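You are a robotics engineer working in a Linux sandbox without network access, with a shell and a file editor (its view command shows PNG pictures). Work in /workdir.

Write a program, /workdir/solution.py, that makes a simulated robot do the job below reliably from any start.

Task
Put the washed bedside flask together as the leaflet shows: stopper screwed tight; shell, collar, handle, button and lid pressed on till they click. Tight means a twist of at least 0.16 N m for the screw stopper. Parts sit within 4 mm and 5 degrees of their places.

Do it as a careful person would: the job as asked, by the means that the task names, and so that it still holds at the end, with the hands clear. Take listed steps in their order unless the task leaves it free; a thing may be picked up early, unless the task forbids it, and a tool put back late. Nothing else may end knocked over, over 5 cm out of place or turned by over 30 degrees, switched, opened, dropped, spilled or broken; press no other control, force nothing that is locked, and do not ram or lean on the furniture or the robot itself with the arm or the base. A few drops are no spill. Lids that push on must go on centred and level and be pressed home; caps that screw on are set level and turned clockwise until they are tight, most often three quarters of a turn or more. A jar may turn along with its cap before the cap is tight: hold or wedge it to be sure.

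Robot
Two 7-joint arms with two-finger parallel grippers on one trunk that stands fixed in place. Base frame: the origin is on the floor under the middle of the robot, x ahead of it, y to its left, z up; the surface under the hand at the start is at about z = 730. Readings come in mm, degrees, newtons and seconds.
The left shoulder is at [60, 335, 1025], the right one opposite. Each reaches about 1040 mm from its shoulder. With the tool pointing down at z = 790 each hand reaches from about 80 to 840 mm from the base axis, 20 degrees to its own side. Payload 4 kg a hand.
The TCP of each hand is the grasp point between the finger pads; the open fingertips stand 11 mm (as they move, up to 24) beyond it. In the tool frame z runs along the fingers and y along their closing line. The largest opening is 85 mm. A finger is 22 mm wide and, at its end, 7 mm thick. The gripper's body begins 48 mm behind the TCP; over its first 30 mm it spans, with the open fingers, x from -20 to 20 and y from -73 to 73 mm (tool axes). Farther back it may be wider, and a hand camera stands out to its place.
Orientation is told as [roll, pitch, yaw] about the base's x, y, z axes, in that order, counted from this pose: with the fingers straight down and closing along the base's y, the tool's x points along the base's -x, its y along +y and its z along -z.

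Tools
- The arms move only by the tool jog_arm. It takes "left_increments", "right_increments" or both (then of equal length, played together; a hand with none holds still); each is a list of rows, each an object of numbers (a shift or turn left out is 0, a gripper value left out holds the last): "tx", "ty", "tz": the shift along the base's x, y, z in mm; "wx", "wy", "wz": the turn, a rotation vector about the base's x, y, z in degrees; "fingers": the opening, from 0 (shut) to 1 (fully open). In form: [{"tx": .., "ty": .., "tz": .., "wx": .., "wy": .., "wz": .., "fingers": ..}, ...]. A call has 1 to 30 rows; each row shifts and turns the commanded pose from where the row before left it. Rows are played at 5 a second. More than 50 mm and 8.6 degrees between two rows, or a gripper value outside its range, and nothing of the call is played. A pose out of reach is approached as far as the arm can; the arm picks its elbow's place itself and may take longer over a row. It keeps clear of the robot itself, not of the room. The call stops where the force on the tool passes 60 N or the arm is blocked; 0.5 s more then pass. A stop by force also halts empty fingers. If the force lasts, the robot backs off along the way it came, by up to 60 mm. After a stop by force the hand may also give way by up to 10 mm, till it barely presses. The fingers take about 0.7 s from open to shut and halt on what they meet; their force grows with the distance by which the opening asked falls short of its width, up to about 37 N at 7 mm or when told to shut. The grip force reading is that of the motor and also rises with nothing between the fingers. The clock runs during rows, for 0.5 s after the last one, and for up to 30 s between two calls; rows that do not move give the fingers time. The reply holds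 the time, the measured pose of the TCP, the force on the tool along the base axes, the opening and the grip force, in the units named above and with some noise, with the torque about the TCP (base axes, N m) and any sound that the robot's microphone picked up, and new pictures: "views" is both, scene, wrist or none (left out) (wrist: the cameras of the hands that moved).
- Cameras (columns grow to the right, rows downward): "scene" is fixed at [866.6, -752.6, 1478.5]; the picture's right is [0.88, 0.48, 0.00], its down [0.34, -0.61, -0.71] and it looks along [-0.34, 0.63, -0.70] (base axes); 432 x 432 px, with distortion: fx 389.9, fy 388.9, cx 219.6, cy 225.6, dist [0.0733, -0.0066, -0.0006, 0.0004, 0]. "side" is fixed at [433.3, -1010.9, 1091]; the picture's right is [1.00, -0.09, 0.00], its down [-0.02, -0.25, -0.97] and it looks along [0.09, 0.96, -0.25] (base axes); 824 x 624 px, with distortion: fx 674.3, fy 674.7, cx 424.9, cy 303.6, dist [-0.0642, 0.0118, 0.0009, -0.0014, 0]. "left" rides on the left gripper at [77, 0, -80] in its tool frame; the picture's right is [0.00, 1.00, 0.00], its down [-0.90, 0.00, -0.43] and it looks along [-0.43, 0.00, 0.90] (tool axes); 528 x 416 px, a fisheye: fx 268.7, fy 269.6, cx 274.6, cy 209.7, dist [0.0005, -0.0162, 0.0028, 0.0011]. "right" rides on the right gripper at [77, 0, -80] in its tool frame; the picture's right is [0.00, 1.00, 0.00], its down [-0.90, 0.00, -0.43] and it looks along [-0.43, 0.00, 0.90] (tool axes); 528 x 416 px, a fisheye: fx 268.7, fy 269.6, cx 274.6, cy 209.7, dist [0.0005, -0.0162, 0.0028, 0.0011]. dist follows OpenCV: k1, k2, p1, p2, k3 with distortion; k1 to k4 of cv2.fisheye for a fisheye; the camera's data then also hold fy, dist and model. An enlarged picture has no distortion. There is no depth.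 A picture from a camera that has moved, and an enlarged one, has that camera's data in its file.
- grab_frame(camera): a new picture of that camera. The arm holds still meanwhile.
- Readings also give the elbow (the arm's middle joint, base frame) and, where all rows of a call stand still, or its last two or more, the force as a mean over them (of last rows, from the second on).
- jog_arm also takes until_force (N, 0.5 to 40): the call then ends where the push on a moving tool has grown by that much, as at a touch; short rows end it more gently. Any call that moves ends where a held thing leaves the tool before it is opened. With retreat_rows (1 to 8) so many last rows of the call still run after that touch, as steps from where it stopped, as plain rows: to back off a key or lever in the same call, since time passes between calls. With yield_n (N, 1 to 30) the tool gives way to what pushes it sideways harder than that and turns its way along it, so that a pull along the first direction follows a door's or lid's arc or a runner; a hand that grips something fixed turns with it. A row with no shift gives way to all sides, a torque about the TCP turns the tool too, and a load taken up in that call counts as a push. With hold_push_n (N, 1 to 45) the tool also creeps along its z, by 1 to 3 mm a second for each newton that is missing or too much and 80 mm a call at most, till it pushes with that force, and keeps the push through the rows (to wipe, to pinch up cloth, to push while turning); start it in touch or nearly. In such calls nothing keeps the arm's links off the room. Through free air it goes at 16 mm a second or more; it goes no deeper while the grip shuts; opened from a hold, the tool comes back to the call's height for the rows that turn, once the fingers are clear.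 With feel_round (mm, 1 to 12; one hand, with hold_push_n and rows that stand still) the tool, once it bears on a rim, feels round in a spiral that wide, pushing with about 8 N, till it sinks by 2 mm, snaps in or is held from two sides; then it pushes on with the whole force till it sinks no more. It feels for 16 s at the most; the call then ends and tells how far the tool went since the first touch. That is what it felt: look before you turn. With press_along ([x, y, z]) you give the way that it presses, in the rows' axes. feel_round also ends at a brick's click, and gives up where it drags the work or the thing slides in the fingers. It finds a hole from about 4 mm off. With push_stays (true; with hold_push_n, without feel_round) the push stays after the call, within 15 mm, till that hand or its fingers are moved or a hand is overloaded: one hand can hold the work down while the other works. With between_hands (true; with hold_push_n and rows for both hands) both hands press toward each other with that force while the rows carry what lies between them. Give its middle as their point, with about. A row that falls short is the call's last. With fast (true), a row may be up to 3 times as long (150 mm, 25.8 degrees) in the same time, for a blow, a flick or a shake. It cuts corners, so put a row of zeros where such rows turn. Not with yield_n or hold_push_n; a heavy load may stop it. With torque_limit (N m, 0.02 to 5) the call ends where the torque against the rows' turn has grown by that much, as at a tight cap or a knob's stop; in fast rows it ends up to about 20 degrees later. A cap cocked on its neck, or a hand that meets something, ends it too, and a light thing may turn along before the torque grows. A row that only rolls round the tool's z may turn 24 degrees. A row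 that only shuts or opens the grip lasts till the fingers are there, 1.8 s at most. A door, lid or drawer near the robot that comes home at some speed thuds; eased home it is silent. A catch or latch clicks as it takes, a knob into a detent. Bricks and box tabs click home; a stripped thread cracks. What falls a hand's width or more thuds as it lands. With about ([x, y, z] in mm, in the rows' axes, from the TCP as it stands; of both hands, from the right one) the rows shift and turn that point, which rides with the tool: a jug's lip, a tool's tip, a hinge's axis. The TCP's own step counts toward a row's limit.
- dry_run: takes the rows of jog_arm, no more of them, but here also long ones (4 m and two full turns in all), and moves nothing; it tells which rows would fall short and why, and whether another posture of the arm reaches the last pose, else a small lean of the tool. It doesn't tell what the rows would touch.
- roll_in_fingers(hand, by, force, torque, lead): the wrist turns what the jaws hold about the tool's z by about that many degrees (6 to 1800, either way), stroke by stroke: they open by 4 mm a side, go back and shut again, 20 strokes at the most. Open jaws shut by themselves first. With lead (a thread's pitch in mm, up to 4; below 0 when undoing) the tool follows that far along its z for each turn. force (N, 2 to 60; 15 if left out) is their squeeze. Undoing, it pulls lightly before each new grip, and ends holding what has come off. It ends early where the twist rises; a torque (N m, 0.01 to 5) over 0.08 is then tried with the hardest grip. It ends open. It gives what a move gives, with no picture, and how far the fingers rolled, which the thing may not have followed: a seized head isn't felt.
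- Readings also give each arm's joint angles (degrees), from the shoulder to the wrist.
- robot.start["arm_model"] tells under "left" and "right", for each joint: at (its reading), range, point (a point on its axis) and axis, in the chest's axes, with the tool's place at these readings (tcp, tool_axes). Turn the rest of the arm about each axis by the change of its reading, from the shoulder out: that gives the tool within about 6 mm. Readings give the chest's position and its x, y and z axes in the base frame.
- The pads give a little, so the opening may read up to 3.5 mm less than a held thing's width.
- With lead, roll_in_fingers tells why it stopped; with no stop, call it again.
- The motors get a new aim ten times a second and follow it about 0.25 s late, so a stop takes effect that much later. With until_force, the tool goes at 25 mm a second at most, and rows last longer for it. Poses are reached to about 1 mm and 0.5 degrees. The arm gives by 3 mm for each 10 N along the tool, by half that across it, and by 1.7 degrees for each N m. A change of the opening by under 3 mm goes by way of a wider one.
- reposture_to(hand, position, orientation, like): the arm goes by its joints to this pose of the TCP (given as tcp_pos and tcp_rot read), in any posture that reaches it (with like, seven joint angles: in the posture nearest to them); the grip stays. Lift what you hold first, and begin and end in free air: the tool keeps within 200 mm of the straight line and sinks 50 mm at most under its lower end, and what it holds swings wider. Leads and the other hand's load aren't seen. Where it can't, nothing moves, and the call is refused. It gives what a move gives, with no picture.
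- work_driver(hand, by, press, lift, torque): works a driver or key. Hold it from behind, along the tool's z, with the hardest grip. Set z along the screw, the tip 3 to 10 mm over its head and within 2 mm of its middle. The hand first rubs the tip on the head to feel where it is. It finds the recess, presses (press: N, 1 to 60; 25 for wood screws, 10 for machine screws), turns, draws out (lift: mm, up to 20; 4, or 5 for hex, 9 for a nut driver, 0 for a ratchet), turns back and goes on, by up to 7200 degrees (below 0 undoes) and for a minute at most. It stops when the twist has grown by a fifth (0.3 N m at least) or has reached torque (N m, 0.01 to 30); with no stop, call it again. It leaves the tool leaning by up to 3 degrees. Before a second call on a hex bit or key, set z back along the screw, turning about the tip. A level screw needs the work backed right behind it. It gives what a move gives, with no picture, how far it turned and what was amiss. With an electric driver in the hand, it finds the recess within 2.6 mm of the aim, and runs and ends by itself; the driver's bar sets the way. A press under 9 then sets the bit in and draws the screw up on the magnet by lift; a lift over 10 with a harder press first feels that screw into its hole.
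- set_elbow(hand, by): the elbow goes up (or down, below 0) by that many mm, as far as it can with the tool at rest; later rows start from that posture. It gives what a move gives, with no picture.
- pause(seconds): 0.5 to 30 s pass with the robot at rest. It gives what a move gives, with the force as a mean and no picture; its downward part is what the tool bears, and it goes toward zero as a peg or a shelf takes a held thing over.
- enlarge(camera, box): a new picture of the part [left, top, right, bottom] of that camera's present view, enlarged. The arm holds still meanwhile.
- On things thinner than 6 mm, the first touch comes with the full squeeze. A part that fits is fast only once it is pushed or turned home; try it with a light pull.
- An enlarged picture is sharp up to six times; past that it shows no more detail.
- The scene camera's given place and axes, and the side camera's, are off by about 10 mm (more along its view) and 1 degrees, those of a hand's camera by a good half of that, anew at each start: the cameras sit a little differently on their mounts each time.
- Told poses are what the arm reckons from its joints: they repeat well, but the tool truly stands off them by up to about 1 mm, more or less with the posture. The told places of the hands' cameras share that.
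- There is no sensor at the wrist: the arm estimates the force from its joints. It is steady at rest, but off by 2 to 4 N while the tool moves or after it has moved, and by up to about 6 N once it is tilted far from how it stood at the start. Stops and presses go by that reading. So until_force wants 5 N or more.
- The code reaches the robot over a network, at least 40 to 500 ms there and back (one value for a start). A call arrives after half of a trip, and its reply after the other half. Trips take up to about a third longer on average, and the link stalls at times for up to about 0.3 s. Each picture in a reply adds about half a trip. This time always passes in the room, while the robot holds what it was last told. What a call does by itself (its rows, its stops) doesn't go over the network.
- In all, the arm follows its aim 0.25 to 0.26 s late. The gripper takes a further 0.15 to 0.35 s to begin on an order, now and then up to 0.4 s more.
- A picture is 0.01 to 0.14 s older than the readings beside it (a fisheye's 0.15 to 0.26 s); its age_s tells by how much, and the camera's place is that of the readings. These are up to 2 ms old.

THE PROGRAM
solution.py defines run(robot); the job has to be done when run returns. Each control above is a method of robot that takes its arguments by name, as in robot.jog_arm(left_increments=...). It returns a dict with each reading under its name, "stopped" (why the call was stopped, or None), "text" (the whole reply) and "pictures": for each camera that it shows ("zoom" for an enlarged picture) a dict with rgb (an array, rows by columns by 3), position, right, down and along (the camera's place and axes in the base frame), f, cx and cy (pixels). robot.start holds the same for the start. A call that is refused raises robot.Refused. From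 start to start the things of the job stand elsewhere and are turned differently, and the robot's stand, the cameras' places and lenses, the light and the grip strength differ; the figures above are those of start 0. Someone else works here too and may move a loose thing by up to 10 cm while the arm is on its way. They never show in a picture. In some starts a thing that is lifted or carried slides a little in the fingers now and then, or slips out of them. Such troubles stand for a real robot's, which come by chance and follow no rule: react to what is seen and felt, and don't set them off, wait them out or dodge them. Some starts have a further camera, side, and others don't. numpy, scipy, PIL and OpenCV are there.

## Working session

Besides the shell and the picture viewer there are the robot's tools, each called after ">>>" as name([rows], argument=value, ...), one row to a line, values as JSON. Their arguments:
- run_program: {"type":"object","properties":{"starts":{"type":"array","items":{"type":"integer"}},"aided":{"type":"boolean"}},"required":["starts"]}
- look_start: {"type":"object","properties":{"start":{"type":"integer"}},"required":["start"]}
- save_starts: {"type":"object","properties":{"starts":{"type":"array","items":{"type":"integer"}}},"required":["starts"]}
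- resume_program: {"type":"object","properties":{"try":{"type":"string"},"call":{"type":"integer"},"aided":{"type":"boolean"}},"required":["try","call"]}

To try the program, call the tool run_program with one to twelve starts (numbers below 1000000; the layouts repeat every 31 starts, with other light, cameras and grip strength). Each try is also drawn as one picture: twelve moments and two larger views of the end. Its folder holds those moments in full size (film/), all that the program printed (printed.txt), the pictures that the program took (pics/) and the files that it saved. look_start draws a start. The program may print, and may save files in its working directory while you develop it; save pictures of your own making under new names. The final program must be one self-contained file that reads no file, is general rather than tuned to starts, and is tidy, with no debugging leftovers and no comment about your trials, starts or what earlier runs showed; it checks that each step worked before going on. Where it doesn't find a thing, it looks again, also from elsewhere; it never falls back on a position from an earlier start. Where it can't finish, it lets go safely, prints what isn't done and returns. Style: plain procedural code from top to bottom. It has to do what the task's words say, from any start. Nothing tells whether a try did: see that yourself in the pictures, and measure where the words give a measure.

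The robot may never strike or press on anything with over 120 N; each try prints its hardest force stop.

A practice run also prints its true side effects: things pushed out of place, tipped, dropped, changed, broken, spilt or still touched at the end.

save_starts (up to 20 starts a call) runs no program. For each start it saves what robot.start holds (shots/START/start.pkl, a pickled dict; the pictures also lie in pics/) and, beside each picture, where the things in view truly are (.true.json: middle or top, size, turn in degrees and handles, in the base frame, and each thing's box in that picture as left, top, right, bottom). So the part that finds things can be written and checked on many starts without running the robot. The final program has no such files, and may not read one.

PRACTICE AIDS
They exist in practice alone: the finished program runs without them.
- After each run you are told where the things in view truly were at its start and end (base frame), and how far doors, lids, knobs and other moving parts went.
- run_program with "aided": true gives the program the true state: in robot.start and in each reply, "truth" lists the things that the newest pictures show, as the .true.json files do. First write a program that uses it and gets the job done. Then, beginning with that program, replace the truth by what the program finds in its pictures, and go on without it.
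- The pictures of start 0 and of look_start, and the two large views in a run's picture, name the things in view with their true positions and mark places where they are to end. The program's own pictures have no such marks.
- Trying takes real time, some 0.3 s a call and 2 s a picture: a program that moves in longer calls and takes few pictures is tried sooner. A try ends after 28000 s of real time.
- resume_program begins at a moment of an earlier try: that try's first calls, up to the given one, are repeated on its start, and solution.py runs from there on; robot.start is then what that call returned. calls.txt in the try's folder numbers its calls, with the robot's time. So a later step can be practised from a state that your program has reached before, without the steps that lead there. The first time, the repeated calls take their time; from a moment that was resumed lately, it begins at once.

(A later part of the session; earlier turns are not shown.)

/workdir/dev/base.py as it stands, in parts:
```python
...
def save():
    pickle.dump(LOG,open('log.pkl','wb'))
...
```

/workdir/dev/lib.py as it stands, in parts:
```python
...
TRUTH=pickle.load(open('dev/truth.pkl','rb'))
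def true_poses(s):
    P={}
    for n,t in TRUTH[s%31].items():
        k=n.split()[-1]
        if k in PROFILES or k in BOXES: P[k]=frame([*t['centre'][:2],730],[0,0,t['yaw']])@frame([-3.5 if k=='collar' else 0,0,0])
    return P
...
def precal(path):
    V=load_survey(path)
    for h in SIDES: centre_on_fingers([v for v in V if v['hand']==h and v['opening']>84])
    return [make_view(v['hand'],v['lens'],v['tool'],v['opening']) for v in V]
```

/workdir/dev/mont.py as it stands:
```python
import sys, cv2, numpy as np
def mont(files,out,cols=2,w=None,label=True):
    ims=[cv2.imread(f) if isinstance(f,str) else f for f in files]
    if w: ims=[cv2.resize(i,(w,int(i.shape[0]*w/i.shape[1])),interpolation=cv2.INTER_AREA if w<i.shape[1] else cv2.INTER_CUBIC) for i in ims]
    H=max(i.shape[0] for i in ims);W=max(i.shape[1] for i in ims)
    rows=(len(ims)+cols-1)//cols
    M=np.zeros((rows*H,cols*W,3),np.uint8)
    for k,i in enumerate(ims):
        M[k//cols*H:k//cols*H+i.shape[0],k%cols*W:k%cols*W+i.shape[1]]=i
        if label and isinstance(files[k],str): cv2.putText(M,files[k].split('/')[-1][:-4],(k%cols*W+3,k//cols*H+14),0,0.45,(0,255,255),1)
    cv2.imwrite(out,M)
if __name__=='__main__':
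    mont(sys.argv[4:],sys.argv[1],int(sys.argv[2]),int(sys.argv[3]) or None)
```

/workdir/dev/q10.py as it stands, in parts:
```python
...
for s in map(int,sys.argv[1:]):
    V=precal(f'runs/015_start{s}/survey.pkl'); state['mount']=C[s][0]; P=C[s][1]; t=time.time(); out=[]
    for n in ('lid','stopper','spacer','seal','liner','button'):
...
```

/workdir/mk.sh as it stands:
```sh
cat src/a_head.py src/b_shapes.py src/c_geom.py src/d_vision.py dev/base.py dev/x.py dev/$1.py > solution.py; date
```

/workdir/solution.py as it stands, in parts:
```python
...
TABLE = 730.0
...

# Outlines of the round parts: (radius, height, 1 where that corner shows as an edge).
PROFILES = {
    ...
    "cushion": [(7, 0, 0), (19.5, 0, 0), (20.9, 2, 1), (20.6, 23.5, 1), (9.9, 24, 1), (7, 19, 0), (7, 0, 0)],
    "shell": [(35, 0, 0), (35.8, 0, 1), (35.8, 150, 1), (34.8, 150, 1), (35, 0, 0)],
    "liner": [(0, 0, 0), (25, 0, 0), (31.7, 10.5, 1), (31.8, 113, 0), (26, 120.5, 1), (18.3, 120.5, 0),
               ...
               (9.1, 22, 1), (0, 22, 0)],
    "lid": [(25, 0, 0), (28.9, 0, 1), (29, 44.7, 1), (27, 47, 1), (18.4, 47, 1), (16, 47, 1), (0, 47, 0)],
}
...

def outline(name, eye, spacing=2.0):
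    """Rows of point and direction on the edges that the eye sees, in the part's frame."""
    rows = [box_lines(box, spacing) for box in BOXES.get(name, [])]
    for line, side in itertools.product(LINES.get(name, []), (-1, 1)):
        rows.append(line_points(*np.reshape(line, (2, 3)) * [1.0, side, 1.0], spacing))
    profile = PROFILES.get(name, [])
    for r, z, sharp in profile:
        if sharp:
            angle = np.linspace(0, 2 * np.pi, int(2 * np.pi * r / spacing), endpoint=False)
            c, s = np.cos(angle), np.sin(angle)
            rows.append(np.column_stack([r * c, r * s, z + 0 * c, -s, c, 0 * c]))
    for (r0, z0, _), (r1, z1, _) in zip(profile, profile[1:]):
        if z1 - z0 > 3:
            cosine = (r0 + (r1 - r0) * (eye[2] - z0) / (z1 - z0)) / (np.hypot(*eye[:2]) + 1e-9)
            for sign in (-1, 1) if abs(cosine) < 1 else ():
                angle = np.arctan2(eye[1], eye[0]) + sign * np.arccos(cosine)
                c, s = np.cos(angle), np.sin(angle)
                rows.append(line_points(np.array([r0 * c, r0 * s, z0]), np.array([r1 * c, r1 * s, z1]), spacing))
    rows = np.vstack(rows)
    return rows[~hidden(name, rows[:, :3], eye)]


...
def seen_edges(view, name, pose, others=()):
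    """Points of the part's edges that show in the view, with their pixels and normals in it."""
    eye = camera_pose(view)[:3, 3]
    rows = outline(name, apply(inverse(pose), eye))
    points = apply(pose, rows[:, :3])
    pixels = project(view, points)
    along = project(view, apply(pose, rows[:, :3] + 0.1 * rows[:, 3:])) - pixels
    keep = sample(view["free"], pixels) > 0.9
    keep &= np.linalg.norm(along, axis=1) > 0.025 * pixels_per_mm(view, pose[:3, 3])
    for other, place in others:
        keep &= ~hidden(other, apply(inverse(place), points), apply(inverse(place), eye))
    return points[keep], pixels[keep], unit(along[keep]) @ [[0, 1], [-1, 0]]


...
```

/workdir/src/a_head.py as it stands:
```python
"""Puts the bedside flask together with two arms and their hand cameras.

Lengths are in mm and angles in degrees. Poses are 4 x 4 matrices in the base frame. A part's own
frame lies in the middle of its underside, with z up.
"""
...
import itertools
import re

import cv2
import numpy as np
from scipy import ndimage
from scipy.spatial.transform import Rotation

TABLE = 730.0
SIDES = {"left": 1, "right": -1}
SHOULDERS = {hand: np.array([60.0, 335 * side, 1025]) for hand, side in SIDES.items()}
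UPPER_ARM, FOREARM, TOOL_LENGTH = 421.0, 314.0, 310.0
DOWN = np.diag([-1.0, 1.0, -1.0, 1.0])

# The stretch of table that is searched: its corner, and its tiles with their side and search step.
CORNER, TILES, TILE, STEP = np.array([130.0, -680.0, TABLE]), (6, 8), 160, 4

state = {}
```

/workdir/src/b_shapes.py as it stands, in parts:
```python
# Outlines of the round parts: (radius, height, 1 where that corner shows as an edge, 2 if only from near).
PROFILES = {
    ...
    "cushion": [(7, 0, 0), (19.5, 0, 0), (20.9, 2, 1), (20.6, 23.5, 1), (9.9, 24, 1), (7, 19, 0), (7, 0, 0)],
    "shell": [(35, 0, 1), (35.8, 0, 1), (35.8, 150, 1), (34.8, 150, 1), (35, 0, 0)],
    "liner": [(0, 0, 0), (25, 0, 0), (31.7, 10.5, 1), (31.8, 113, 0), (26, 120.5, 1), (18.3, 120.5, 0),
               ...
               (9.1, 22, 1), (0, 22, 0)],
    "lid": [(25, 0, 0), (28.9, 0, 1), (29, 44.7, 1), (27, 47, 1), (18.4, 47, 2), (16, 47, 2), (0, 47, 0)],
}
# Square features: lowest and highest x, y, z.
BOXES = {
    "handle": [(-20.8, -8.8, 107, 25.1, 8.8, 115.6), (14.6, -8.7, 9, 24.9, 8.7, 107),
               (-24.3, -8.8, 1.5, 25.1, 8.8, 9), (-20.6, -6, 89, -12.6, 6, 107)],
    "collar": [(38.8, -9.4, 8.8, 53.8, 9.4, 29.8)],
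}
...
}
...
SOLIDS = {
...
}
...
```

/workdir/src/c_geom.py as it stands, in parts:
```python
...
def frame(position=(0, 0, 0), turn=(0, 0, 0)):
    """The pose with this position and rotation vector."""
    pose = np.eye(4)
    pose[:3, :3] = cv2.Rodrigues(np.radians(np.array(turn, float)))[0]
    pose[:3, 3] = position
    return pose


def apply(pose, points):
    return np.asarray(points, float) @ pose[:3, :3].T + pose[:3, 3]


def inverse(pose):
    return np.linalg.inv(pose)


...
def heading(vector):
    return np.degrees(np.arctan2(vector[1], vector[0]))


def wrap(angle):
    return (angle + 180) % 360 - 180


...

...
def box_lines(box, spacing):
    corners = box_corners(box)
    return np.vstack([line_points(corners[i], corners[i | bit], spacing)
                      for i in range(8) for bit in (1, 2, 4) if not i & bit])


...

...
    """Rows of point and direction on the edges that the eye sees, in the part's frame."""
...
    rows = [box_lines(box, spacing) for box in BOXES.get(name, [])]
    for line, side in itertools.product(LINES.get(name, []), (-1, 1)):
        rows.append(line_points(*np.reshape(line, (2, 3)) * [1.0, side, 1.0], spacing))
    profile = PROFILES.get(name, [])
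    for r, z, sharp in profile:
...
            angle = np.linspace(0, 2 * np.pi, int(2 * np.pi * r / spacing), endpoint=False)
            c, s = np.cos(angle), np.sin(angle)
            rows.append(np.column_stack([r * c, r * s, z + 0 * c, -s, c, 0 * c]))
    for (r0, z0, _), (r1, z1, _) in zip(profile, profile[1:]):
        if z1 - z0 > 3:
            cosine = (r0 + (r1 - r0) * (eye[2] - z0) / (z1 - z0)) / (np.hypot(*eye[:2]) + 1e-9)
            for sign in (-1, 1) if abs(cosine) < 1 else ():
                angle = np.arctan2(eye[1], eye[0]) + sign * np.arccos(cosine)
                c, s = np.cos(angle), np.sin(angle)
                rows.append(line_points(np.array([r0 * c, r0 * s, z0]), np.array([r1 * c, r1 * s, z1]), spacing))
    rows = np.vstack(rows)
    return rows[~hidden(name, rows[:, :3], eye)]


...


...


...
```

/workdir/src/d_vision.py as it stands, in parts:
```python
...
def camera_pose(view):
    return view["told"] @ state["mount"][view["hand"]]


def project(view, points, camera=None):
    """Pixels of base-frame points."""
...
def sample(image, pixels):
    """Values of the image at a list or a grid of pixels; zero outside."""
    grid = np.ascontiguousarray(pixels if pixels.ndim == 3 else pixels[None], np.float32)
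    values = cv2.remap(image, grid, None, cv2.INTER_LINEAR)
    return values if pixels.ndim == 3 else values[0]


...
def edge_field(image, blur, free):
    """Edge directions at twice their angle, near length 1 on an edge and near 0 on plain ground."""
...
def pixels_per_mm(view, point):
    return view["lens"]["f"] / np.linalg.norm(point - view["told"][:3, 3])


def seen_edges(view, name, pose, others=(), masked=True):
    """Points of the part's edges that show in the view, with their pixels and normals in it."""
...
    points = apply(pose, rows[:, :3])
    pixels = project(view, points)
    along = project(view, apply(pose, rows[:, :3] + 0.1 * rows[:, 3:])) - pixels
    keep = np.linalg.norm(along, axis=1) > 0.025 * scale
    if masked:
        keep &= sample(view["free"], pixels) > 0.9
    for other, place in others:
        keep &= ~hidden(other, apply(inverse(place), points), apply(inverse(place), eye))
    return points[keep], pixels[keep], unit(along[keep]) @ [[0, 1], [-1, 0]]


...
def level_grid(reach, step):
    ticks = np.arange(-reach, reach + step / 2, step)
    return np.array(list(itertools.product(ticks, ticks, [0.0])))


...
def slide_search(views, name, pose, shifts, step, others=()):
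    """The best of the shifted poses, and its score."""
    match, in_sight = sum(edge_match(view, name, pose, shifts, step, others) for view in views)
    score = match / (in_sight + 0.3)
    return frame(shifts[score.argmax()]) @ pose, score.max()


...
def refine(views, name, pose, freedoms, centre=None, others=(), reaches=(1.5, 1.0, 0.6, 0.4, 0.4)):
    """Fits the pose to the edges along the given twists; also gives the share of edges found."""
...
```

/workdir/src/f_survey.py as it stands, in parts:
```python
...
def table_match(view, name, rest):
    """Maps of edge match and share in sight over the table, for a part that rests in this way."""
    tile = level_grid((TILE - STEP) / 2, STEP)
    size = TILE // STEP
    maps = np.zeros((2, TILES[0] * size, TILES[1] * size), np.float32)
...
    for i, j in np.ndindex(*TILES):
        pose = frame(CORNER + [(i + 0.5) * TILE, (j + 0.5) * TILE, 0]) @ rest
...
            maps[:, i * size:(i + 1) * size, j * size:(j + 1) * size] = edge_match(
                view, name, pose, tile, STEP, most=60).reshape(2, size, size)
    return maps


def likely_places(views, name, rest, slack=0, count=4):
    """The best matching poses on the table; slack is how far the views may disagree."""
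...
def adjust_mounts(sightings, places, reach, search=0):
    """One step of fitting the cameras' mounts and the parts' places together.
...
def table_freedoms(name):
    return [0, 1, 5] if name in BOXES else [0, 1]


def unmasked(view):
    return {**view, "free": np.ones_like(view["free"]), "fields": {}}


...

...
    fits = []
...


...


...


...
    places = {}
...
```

View /workdir/v/a.png

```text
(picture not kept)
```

```bash
cd /workdir && python - <<'EOF'
s=open('src/b_shapes.py').read()
s=s.replace("(radius, height, 1 where that corner shows as an edge).","(radius, height, 1 where that corner shows as an edge, 2 if only from near).")
s=s.replace('"shell": [(35, 0, 0), (35.8, 0, 1), (35.8, 150, 1), (34.8, 150, 1), (35, 0, 0)]','"shell": [(35, 0, 1), (35.8, 0, 1), (35.8, 150, 1), (34.8, 150, 1), (35, 0, 0)]')
s=s.replace('(29, 44.7, 1), (27, 47, 1), (18.4, 47, 1), (16, 47, 1)','(29, 44.7, 1), (27, 47, 1), (18.4, 47, 2), (16, 47, 2)')
s=s.replace('''# Square features''','''# Square features''')
s+='''# Upright cylinders that enclose each part: middle along x, radius, bottom, top.
SOLIDS = {
    "foot": [(0, 39, 0, 23)], "cushion": [(0, 21, 0, 24)], "shell": [(0, 36, 0, 150)],
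    "liner": [(0, 32, 0, 120), (0, 18.5, 0, 162.6)], "spacer": [(0, 33, 0, 6), (0, 26, 0, 19.5)],
    "seal": [(0, 23, 0, 14.5)], "collar": [(0, 39.5, 0, 33), (46, 11, 9, 30), (-37, 10, 45, 63.6), (0, 29, 0, 63.6)],
    "handle": [(-16, 11, 0, 116), (0, 11, 0, 116), (16, 11, 0, 116.5)], "strainer": [(0, 19, 0, 67.6)],
    "stopper": [(0, 23, 0, 34)], "button": [(0, 11, 0, 22)], "lid": [(0, 29, 0, 47)],
}
PARTS = list(SOLIDS)
HEIGHTS = {name: solids[-1][3] for name, solids in SOLIDS.items()}
RADII = {name: max(abs(x) + radius for x, radius, _, _ in solids) for name, solids in SOLIDS.items()}

'''
s=s.replace("}\n\n# Upright","}\n# Upright")
open('src/b_shapes.py','w').write(s)
s=open('src/c_geom.py').read()
s=s.replace("def outline(name, eye, spacing=2.0):","def outline(name, eye, near=True):")
s=s.replace('''    rows = [box_lines(box, spacing) for box in BOXES.get(name, [])]''','''    spacing = 2.0 if near else 3.0
    rows = [box_lines(box, spacing) for box in BOXES.get(name, [])]''')
s=s.replace("        if sharp:\n","        if 0 < sharp <= 1 + near:\n")
s=s.replace("def box_lines(","@functools.cache\ndef box_lines(")
s+='''
def gap_to(name, pose, points):
    """Distances of the points from the part."""
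    x, y, z = np.moveaxis(apply(inverse(pose), points), -1, 0)
    return np.min([np.hypot((np.hypot(x - middle, y) - radius).clip(0), np.maximum(z - top, bottom - z).clip(0))
                   for middle, radius, bottom, top in SOLIDS[name]], 0)


@functools.cache
def hull_points(name):
    """Points on the outside of the part, in its own frame."""
    return np.array([(middle + radius * np.cos(angle), radius * np.sin(angle), z)
                     for middle, radius, bottom, top in SOLIDS[name]
                     for z in np.linspace(bottom, top, 2 + int((top - bottom) / 40))
                     for angle in np.linspace(0, 2 * np.pi, 4 + int(radius / 3), endpoint=False)])


def middle_of(name, pose):
    return apply(pose, [0, 0, HEIGHTS[name] / 2])

'''
open('src/c_geom.py','w').write(s)
s=open('src/d_vision.py').read()
s=s.replace('''    eye = camera_pose(view)[:3, 3]
    rows = outline(name, apply(inverse(pose), eye))''','''    eye, scale = camera_pose(view)[:3, 3], pixels_per_mm(view, pose[:3, 3])
    rows = outline(name, apply(inverse(pose), eye), scale > 1.5)''')
s=s.replace("> 0.025 * pixels_per_mm(view, pose[:3, 3])","> 0.025 * scale")
open('src/d_vision.py','w').write(s)
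s=open('src/a_head.py').read().replace("import itertools","import functools\nimport itertools"); open('src/a_head.py','w').write(s)
s=open('src/f_survey.py').read()
s=s.replace('''    for i, j in np.ndindex(*TILES):''','''    light = view["log"].mean(2) * view["free"]
    dimmest = np.percentile(light, 90) - 0.6
    for i, j in np.ndindex(*TILES):''')
s=s.replace('''if sample(view["free"], project(view, pose[:3, 3] + tile[::37])).any():''','''if np.mean(sample(light, project(view, pose[:3, 3] + tile[::17])) > dimmest) > 0.08:''')
s+='''
def table_fits(views, name, rests, slack=0, count=6):
    """Fitted poses of the part on the table with their shares of edges found, the best first."""
    peaks = [peak for rest in rests for peak in likely_places(views, name, rest, slack, count)]
    fits = []
    for _, pose in sorted(peaks, key=lambda peak: -peak[0])[:count]:
        if name == "collar" and len(rests) == 1:
            turned = [pose @ frame(turn=(0, 0, yaw)) for yaw in range(0, 360, 8)]
            pose = max((slide_search(views, name, each, level_grid(2, 2), 3) for each in turned), key=lambda e: e[1])[0]
        fits.append(refine(views, name, pose, np.eye(6)[table_freedoms(name)], reaches=(3, 2, 1.5, 1)))
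    return sorted(fits, key=lambda fit: -fit[1])


def standing(name):
    return [frame(turn=(0, 0, yaw)) for yaw in range(0, 360, 20 if name == "handle" else 360)]


def unoccupied(name, pose, places):
    return all(gap_to(other, place, middle_of(name, pose)) > 10 for other, place in places.items() if other != name)


def find_parts(views):
    """Calibrates the hand cameras on the plainest parts, then finds the others."""
    fingers = [(unmasked(view), "fingers") for view in views if view["opening"] > 84]
    places = {name: table_fits(views, name, standing(name), STEP, 1)[0][0] for name in ("foot", "shell", "collar", "strainer")}
    for reach, search in ((5, 8), (2, 4), (1.2, 0)):
        adjust_mounts([*itertools.product(views, places), *fingers], places, reach, search)
    fits = [(share, name, pose) for name in PARTS if name not in places
            for pose, share in table_fits(views, name, standing(name), count=10)]
    fits += [(share, name, pose) for name in places for pose, share in table_fits(views, name, standing(name), count=2)]
    places = {}
    for share, name, pose in sorted(fits, key=lambda fit: -fit[0]):
        if name not in places and unoccupied(name, pose, places):
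            places[name] = pose
    for reach in (1.5, 1.0, 0.7, 0.5):
        adjust_mounts([*itertools.product(views, places), *fingers], places, reach)
    return places, fits

'''
open('src/f_survey.py','w').write(s)
EOF
cat > dev/q12.py <<'EOF'
exec(open('/workdir/dev/lib.py').read())
for s in map(int,sys.argv[1:]):
    t=time.time(); V=precal(glob.glob(f'runs/01[5-9]_start{s}/survey.pkl')[0]); P0=true_poses(s); P,fits=find_parts(V); out=[]
    for n in PARTS:
        e=np.linalg.norm(P[n][:3,3]-P0[n][:3,3]); ye=wrap(heading(P[n][:,0])-heading(P0[n][:,0])) if n in BOXES else 0
        good=max([f[0] for f in fits if f[1]==n and np.linalg.norm(f[2][:3,3]-P0[n][:3,3])<10]+[0]); bad=max([f[0] for f in fits if f[1]==n and unoccupied('button' if 0 else n,f[2],P0) and np.linalg.norm(f[2][:3,3]-P0[n][:3,3])>10]+[0])
        out.append(f"{n[:3]} {good*100:.0f}/{bad*100:.0f}"+(f' !{e:.0f},{ye:.0f}' if e>3 or abs(ye)>3 else ''))
    print(s,round(time.time()-t),' '.join(out),np.array([P[n][:2,3]-P0[n][:2,3] for n in P]).std(0),flush=True)
    pickle.dump((state['mount'],P),open(f'dev/cal{s}.pkl','wb'))
EOF
export OPENBLAS_NUM_THREADS=1; python dev/q12.py 29 8 25 28 9 > v/o1 & python dev/q12.py 20 5 12 2 14; wait; cat v/o1
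```

```text
20 51 foo 65/0 cus 70/34 she 44/23 lin 44/32 spa 66/25 sea 64/28 col 48/14 han 57/31 str 55/0 sto 65/28 but 65/31 lid 44/26 [0.44 0.67]
5 52 foo 67/0 cus 54/33 she 44/31 lin 38/31 spa 66/22 sea 75/32 col 45/0 han 55/32 str 46/0 sto 58/34 but 67/27 lid 40/27 [0.64 0.52]
12 51 foo 72/0 cus 70/42 she 49/20 lin 46/31 spa 56/29 sea 74/48 col 51/0 han 55/40 str 56/0 sto 67/37 but 71/30 lid 51/27 [0.81 0.43]
2 47 foo 72/0 cus 68/34 she 43/29 lin 40/24 spa 79/25 sea 60/39 col 53/0 han 61/43 str 60/0 sto 66/35 but 72/40 lid 50/29 [0.58 0.71]
14 50 foo 73/0 cus 77/30 she 57/28 lin 45/28 spa 75/24 sea 75/31 col 49/0 han 59/30 str 59/0 sto 73/32 but 70/34 lid 50/28 [0.51 0.47]
29 65 foo 73/0 cus 87/36 she 52/21 lin 49/39 spa 77/27 sea 66/29 col 56/0 han 64/34 str 68/28 sto 75/35 but 76/32 lid 47/28 [0.49 0.51]
8 54 foo 77/0 cus 74/36 she 50/25 lin 43/24 spa 72/27 sea 75/36 col 53/0 !1,166 han 57/33 str 60/10 sto 71/38 but 75/33 lid 50/28 [0.93 0.3 ]
25 48 foo 67/0 cus 72/38 she 48/22 !4,0 lin 48/39 spa 68/31 sea 78/45 col 47/0 han 56/30 str 54/0 sto 71/35 but 62/33 !4,0 lid 58/43 [1.1  1.47]
28 45 foo 74/0 cus 79/38 she 54/22 lin 42/26 spa 69/30 sea 77/38 col 50/0 han 60/50 str 59/0 sto 69/35 but 72/32 lid 46/27 [0.47 0.46]
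9 48 foo 70/0 cus 71/34 she 55/17 lin 41/33 spa 77/25 sea 74/29 col 46/21 han 54/31 str 65/29 sto 70/37 but 74/34 lid 41/27 [0.42 0.6 ]
```

```bash
cd /workdir
cat > dev/q13.py <<'EOF'
exec(open('/workdir/dev/lib.py').read())
def stereo(views,cell=4):
    ground=np.stack(np.meshgrid(*[np.arange(0,n*TILE,cell) for n in TILES],[0],indexing='ij'),-1)[:,:,0]+CORNER
    levels=np.arange(0,305,6); out=[]
    soft=[cv2.GaussianBlur(v['log'],(0,0),.7) for v in views]
    for z in levels:
        tot=0;cnt=0
        for v,im in zip(views,soft):
            px=project(v,ground+[0,0,z]); fr=cv2.erode(sample(v['free'],px),np.ones((5,5)))
            if fr.sum()>500: tot=tot+edge_field(sample(im,px),.7,fr); cnt=cnt+fr
        out.append((np.linalg.norm(tot,axis=2),cnt))
    return np.array(out,'f4')
for s in map(int,sys.argv[1:]):
    V=precal(f'runs/015_start{s}/survey.pkl'); state['mount'],P=pickle.load(open(f'dev/cal{s}.pkl','rb')); t=time.time()
    np.save(f'/tmp/st{s}.npy',stereo(V)); print(time.time()-t)
EOF
cat > dev/q14.py <<'EOF'
exec(open('/workdir/dev/lib.py').read())
ims=[]
for s in (8,25,28,12):
    A=np.load(f'/tmp/st{s}.npy'); sc=A[:,0]/(A[:,1]+1.5)
    ok=(sc>float(sys.argv[1]))&(sc>=ndimage.maximum_filter(sc,(7,5,5))*.85)
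    H=(ok*np.arange(1,len(sc)+1)[:,None,None]*6).max(0)
    im=cv2.applyColorMap((H*.83).clip(0,255).astype('u1'),cv2.COLORMAP_JET); im[H==0]=(A[20,1][H==0]*12)[:,None]; im=cv2.resize(im,None,fx=2.5,fy=2.5,interpolation=0)
    px=lambda p:(int((p[1]-CORNER[1])/4*2.5+1),int((p[0]-CORNER[0])/4*2.5+1))
    for n,t in TRUTH[s].items():
        if 'size' in t: cv2.polylines(im,[np.array([px(p) for p in cv2.boxPoints((tuple(t['centre'][:2]),tuple(t['size'][:2]),t['yaw']))])],1,(255,255,255),1)
    ims.append(im[::-1,::-1].copy())
mont(ims,'v/a.png',2,800)
EOF
export OPENBLAS_NUM_THREADS=1; python dev/q13.py 8 25 & python dev/q13.py 28 12; wait; python dev/q14.py .36
```

```text
5.996709823608398
4.934950590133667
6.384274959564209
6.080360651016235
```

View /workdir/v/a.png

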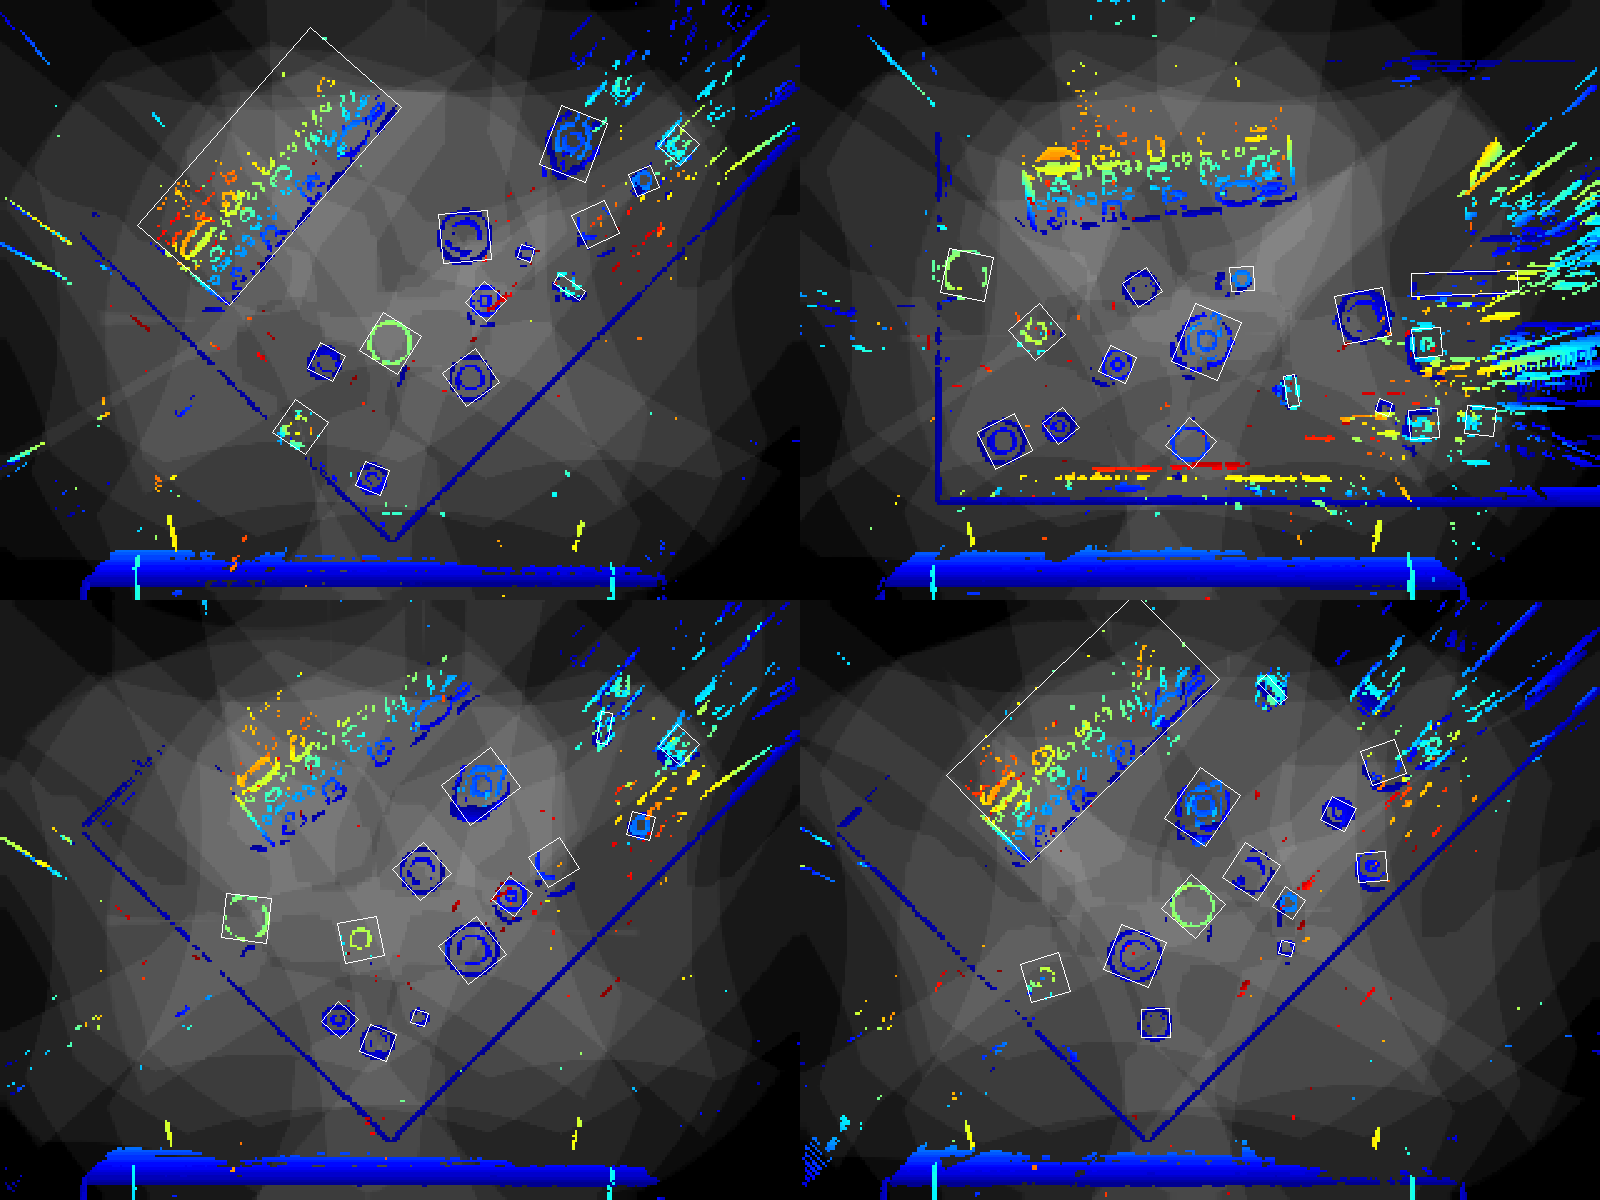

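```bash
cd /workdir && cat >> src/f_survey.py <<'EOF'

def agreed_edges(views):
    """Points in the room at which several views see the same edge, with the weight of each."""
    ground = np.dstack([*np.indices(np.multiply(TILES, TILE // STEP)) * STEP, np.zeros(np.multiply(TILES, TILE // STEP))])
    images = [cv2.GaussianBlur(view["log"], (0, 0), 0.8) for view in views]
    found = []
    for height in range(0, 310, 6):
        points = ground + CORNER + [0, 0, height]
        total, power, count = 0, 0, 0
        for view, image in zip(views, images):
            pixels = project(view, points)
            free, level = cv2.erode(sample(view["free"], pixels), np.ones((5, 5))), sample(image, pixels)
            slope = np.dstack([cv2.Sobel(level, -1, 1, 0), cv2.Sobel(level, -1, 0, 1)])
            size = np.einsum("ijk,ijk->ij", slope, slope)
            total = total + slope * (free / np.sqrt(size + 0.3))[..., None]
            power, count = power + free * size / (size + 0.3), count + free
        pairs = cv2.blur(np.einsum("ijk,ijk->ij", total, total) - power, (3, 3))
        agreed = (pairs > 0.55 * count * (count - 1) + 1.2) & (cv2.erode(count, np.ones((3, 3))) > 2.5)
        found.append(np.column_stack([points[agreed], pairs[agreed] / count[agreed] ** 1.6]))
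    return np.vstack(found)


def find_obstacles(views, places):
    """A map of how high other things than the parts stand on the table."""
    edges = agreed_edges(views)
    points, weights = edges[:, :3], edges[:, 3]
    votes = np.zeros(len(points))
    for view in views:
        pixels = project(view, points)
        seen = ndimage.map_coordinates(view["free"], pixels.T[::-1], order=0) > 0
        cells = tuple(pixels[seen].round().astype(int).T[::-1])
        best = np.zeros(view["free"].shape)
        np.maximum.at(best, cells, weights[seen])
        votes[seen] += np.where(weights[seen] > 0.92 * ndimage.maximum_filter(best, 3)[cells], 1, -1.5)
    keep = (votes > 0) & (points[:, 2] > TABLE + 10) & (points[:, 0] > 240)
    for name, pose in places.items():
        keep &= gap_to(name, pose, points) > 16
    heights = np.zeros(np.multiply(TILES, TILE // STEP))
    np.maximum.at(heights, tuple(((points[keep] - CORNER)[:, :2] // STEP).astype(int).T), points[keep, 2] - TABLE)
    return heights

EOF
cat > dev/q13.py <<'EOF'
exec(open('/workdir/dev/lib.py').read())
for s in map(int,sys.argv[1:]):
    V=precal(f'runs/015_start{s}/survey.pkl'); state['mount'],P=pickle.load(open(f'dev/cal{s}.pkl','rb')); t=time.time()
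    np.save(f'dev/obst{s}.npy',find_obstacles(V,P))
EOF
cat > dev/q14.py <<'EOF'
exec(open('/workdir/dev/lib.py').read())
ims=[]
for s in map(int,sys.argv[1:]):
    H=np.load(f'dev/obst{s}.npy')
    im=cv2.applyColorMap((H*.83).clip(0,255).astype('u1'),cv2.COLORMAP_JET); im[H==0]=60; im=cv2.resize(im,None,fx=2,fy=2,interpolation=0)
    px=lambda p:(int((p[1]-CORNER[1])/2+1),int((p[0]-CORNER[0])/2+1))
    for n,t in TRUTH[s].items():
        if 'size' in t: cv2.polylines(im,[np.array([px(p) for p in cv2.boxPoints((tuple(t['centre'][:2]),tuple(t['size'][:2]),t['yaw']))])],1,(255,255,255),1)
    ims.append(im[::-1,::-1][:440].copy())
mont(ims,'v/a.png',2,640)
EOF
export OPENBLAS_NUM_THREADS=1; python dev/q13.py 8 25 & python dev/q13.py 28 12; wait; python dev/q14.py 8 25 28 12
```

```text
(no output)
```

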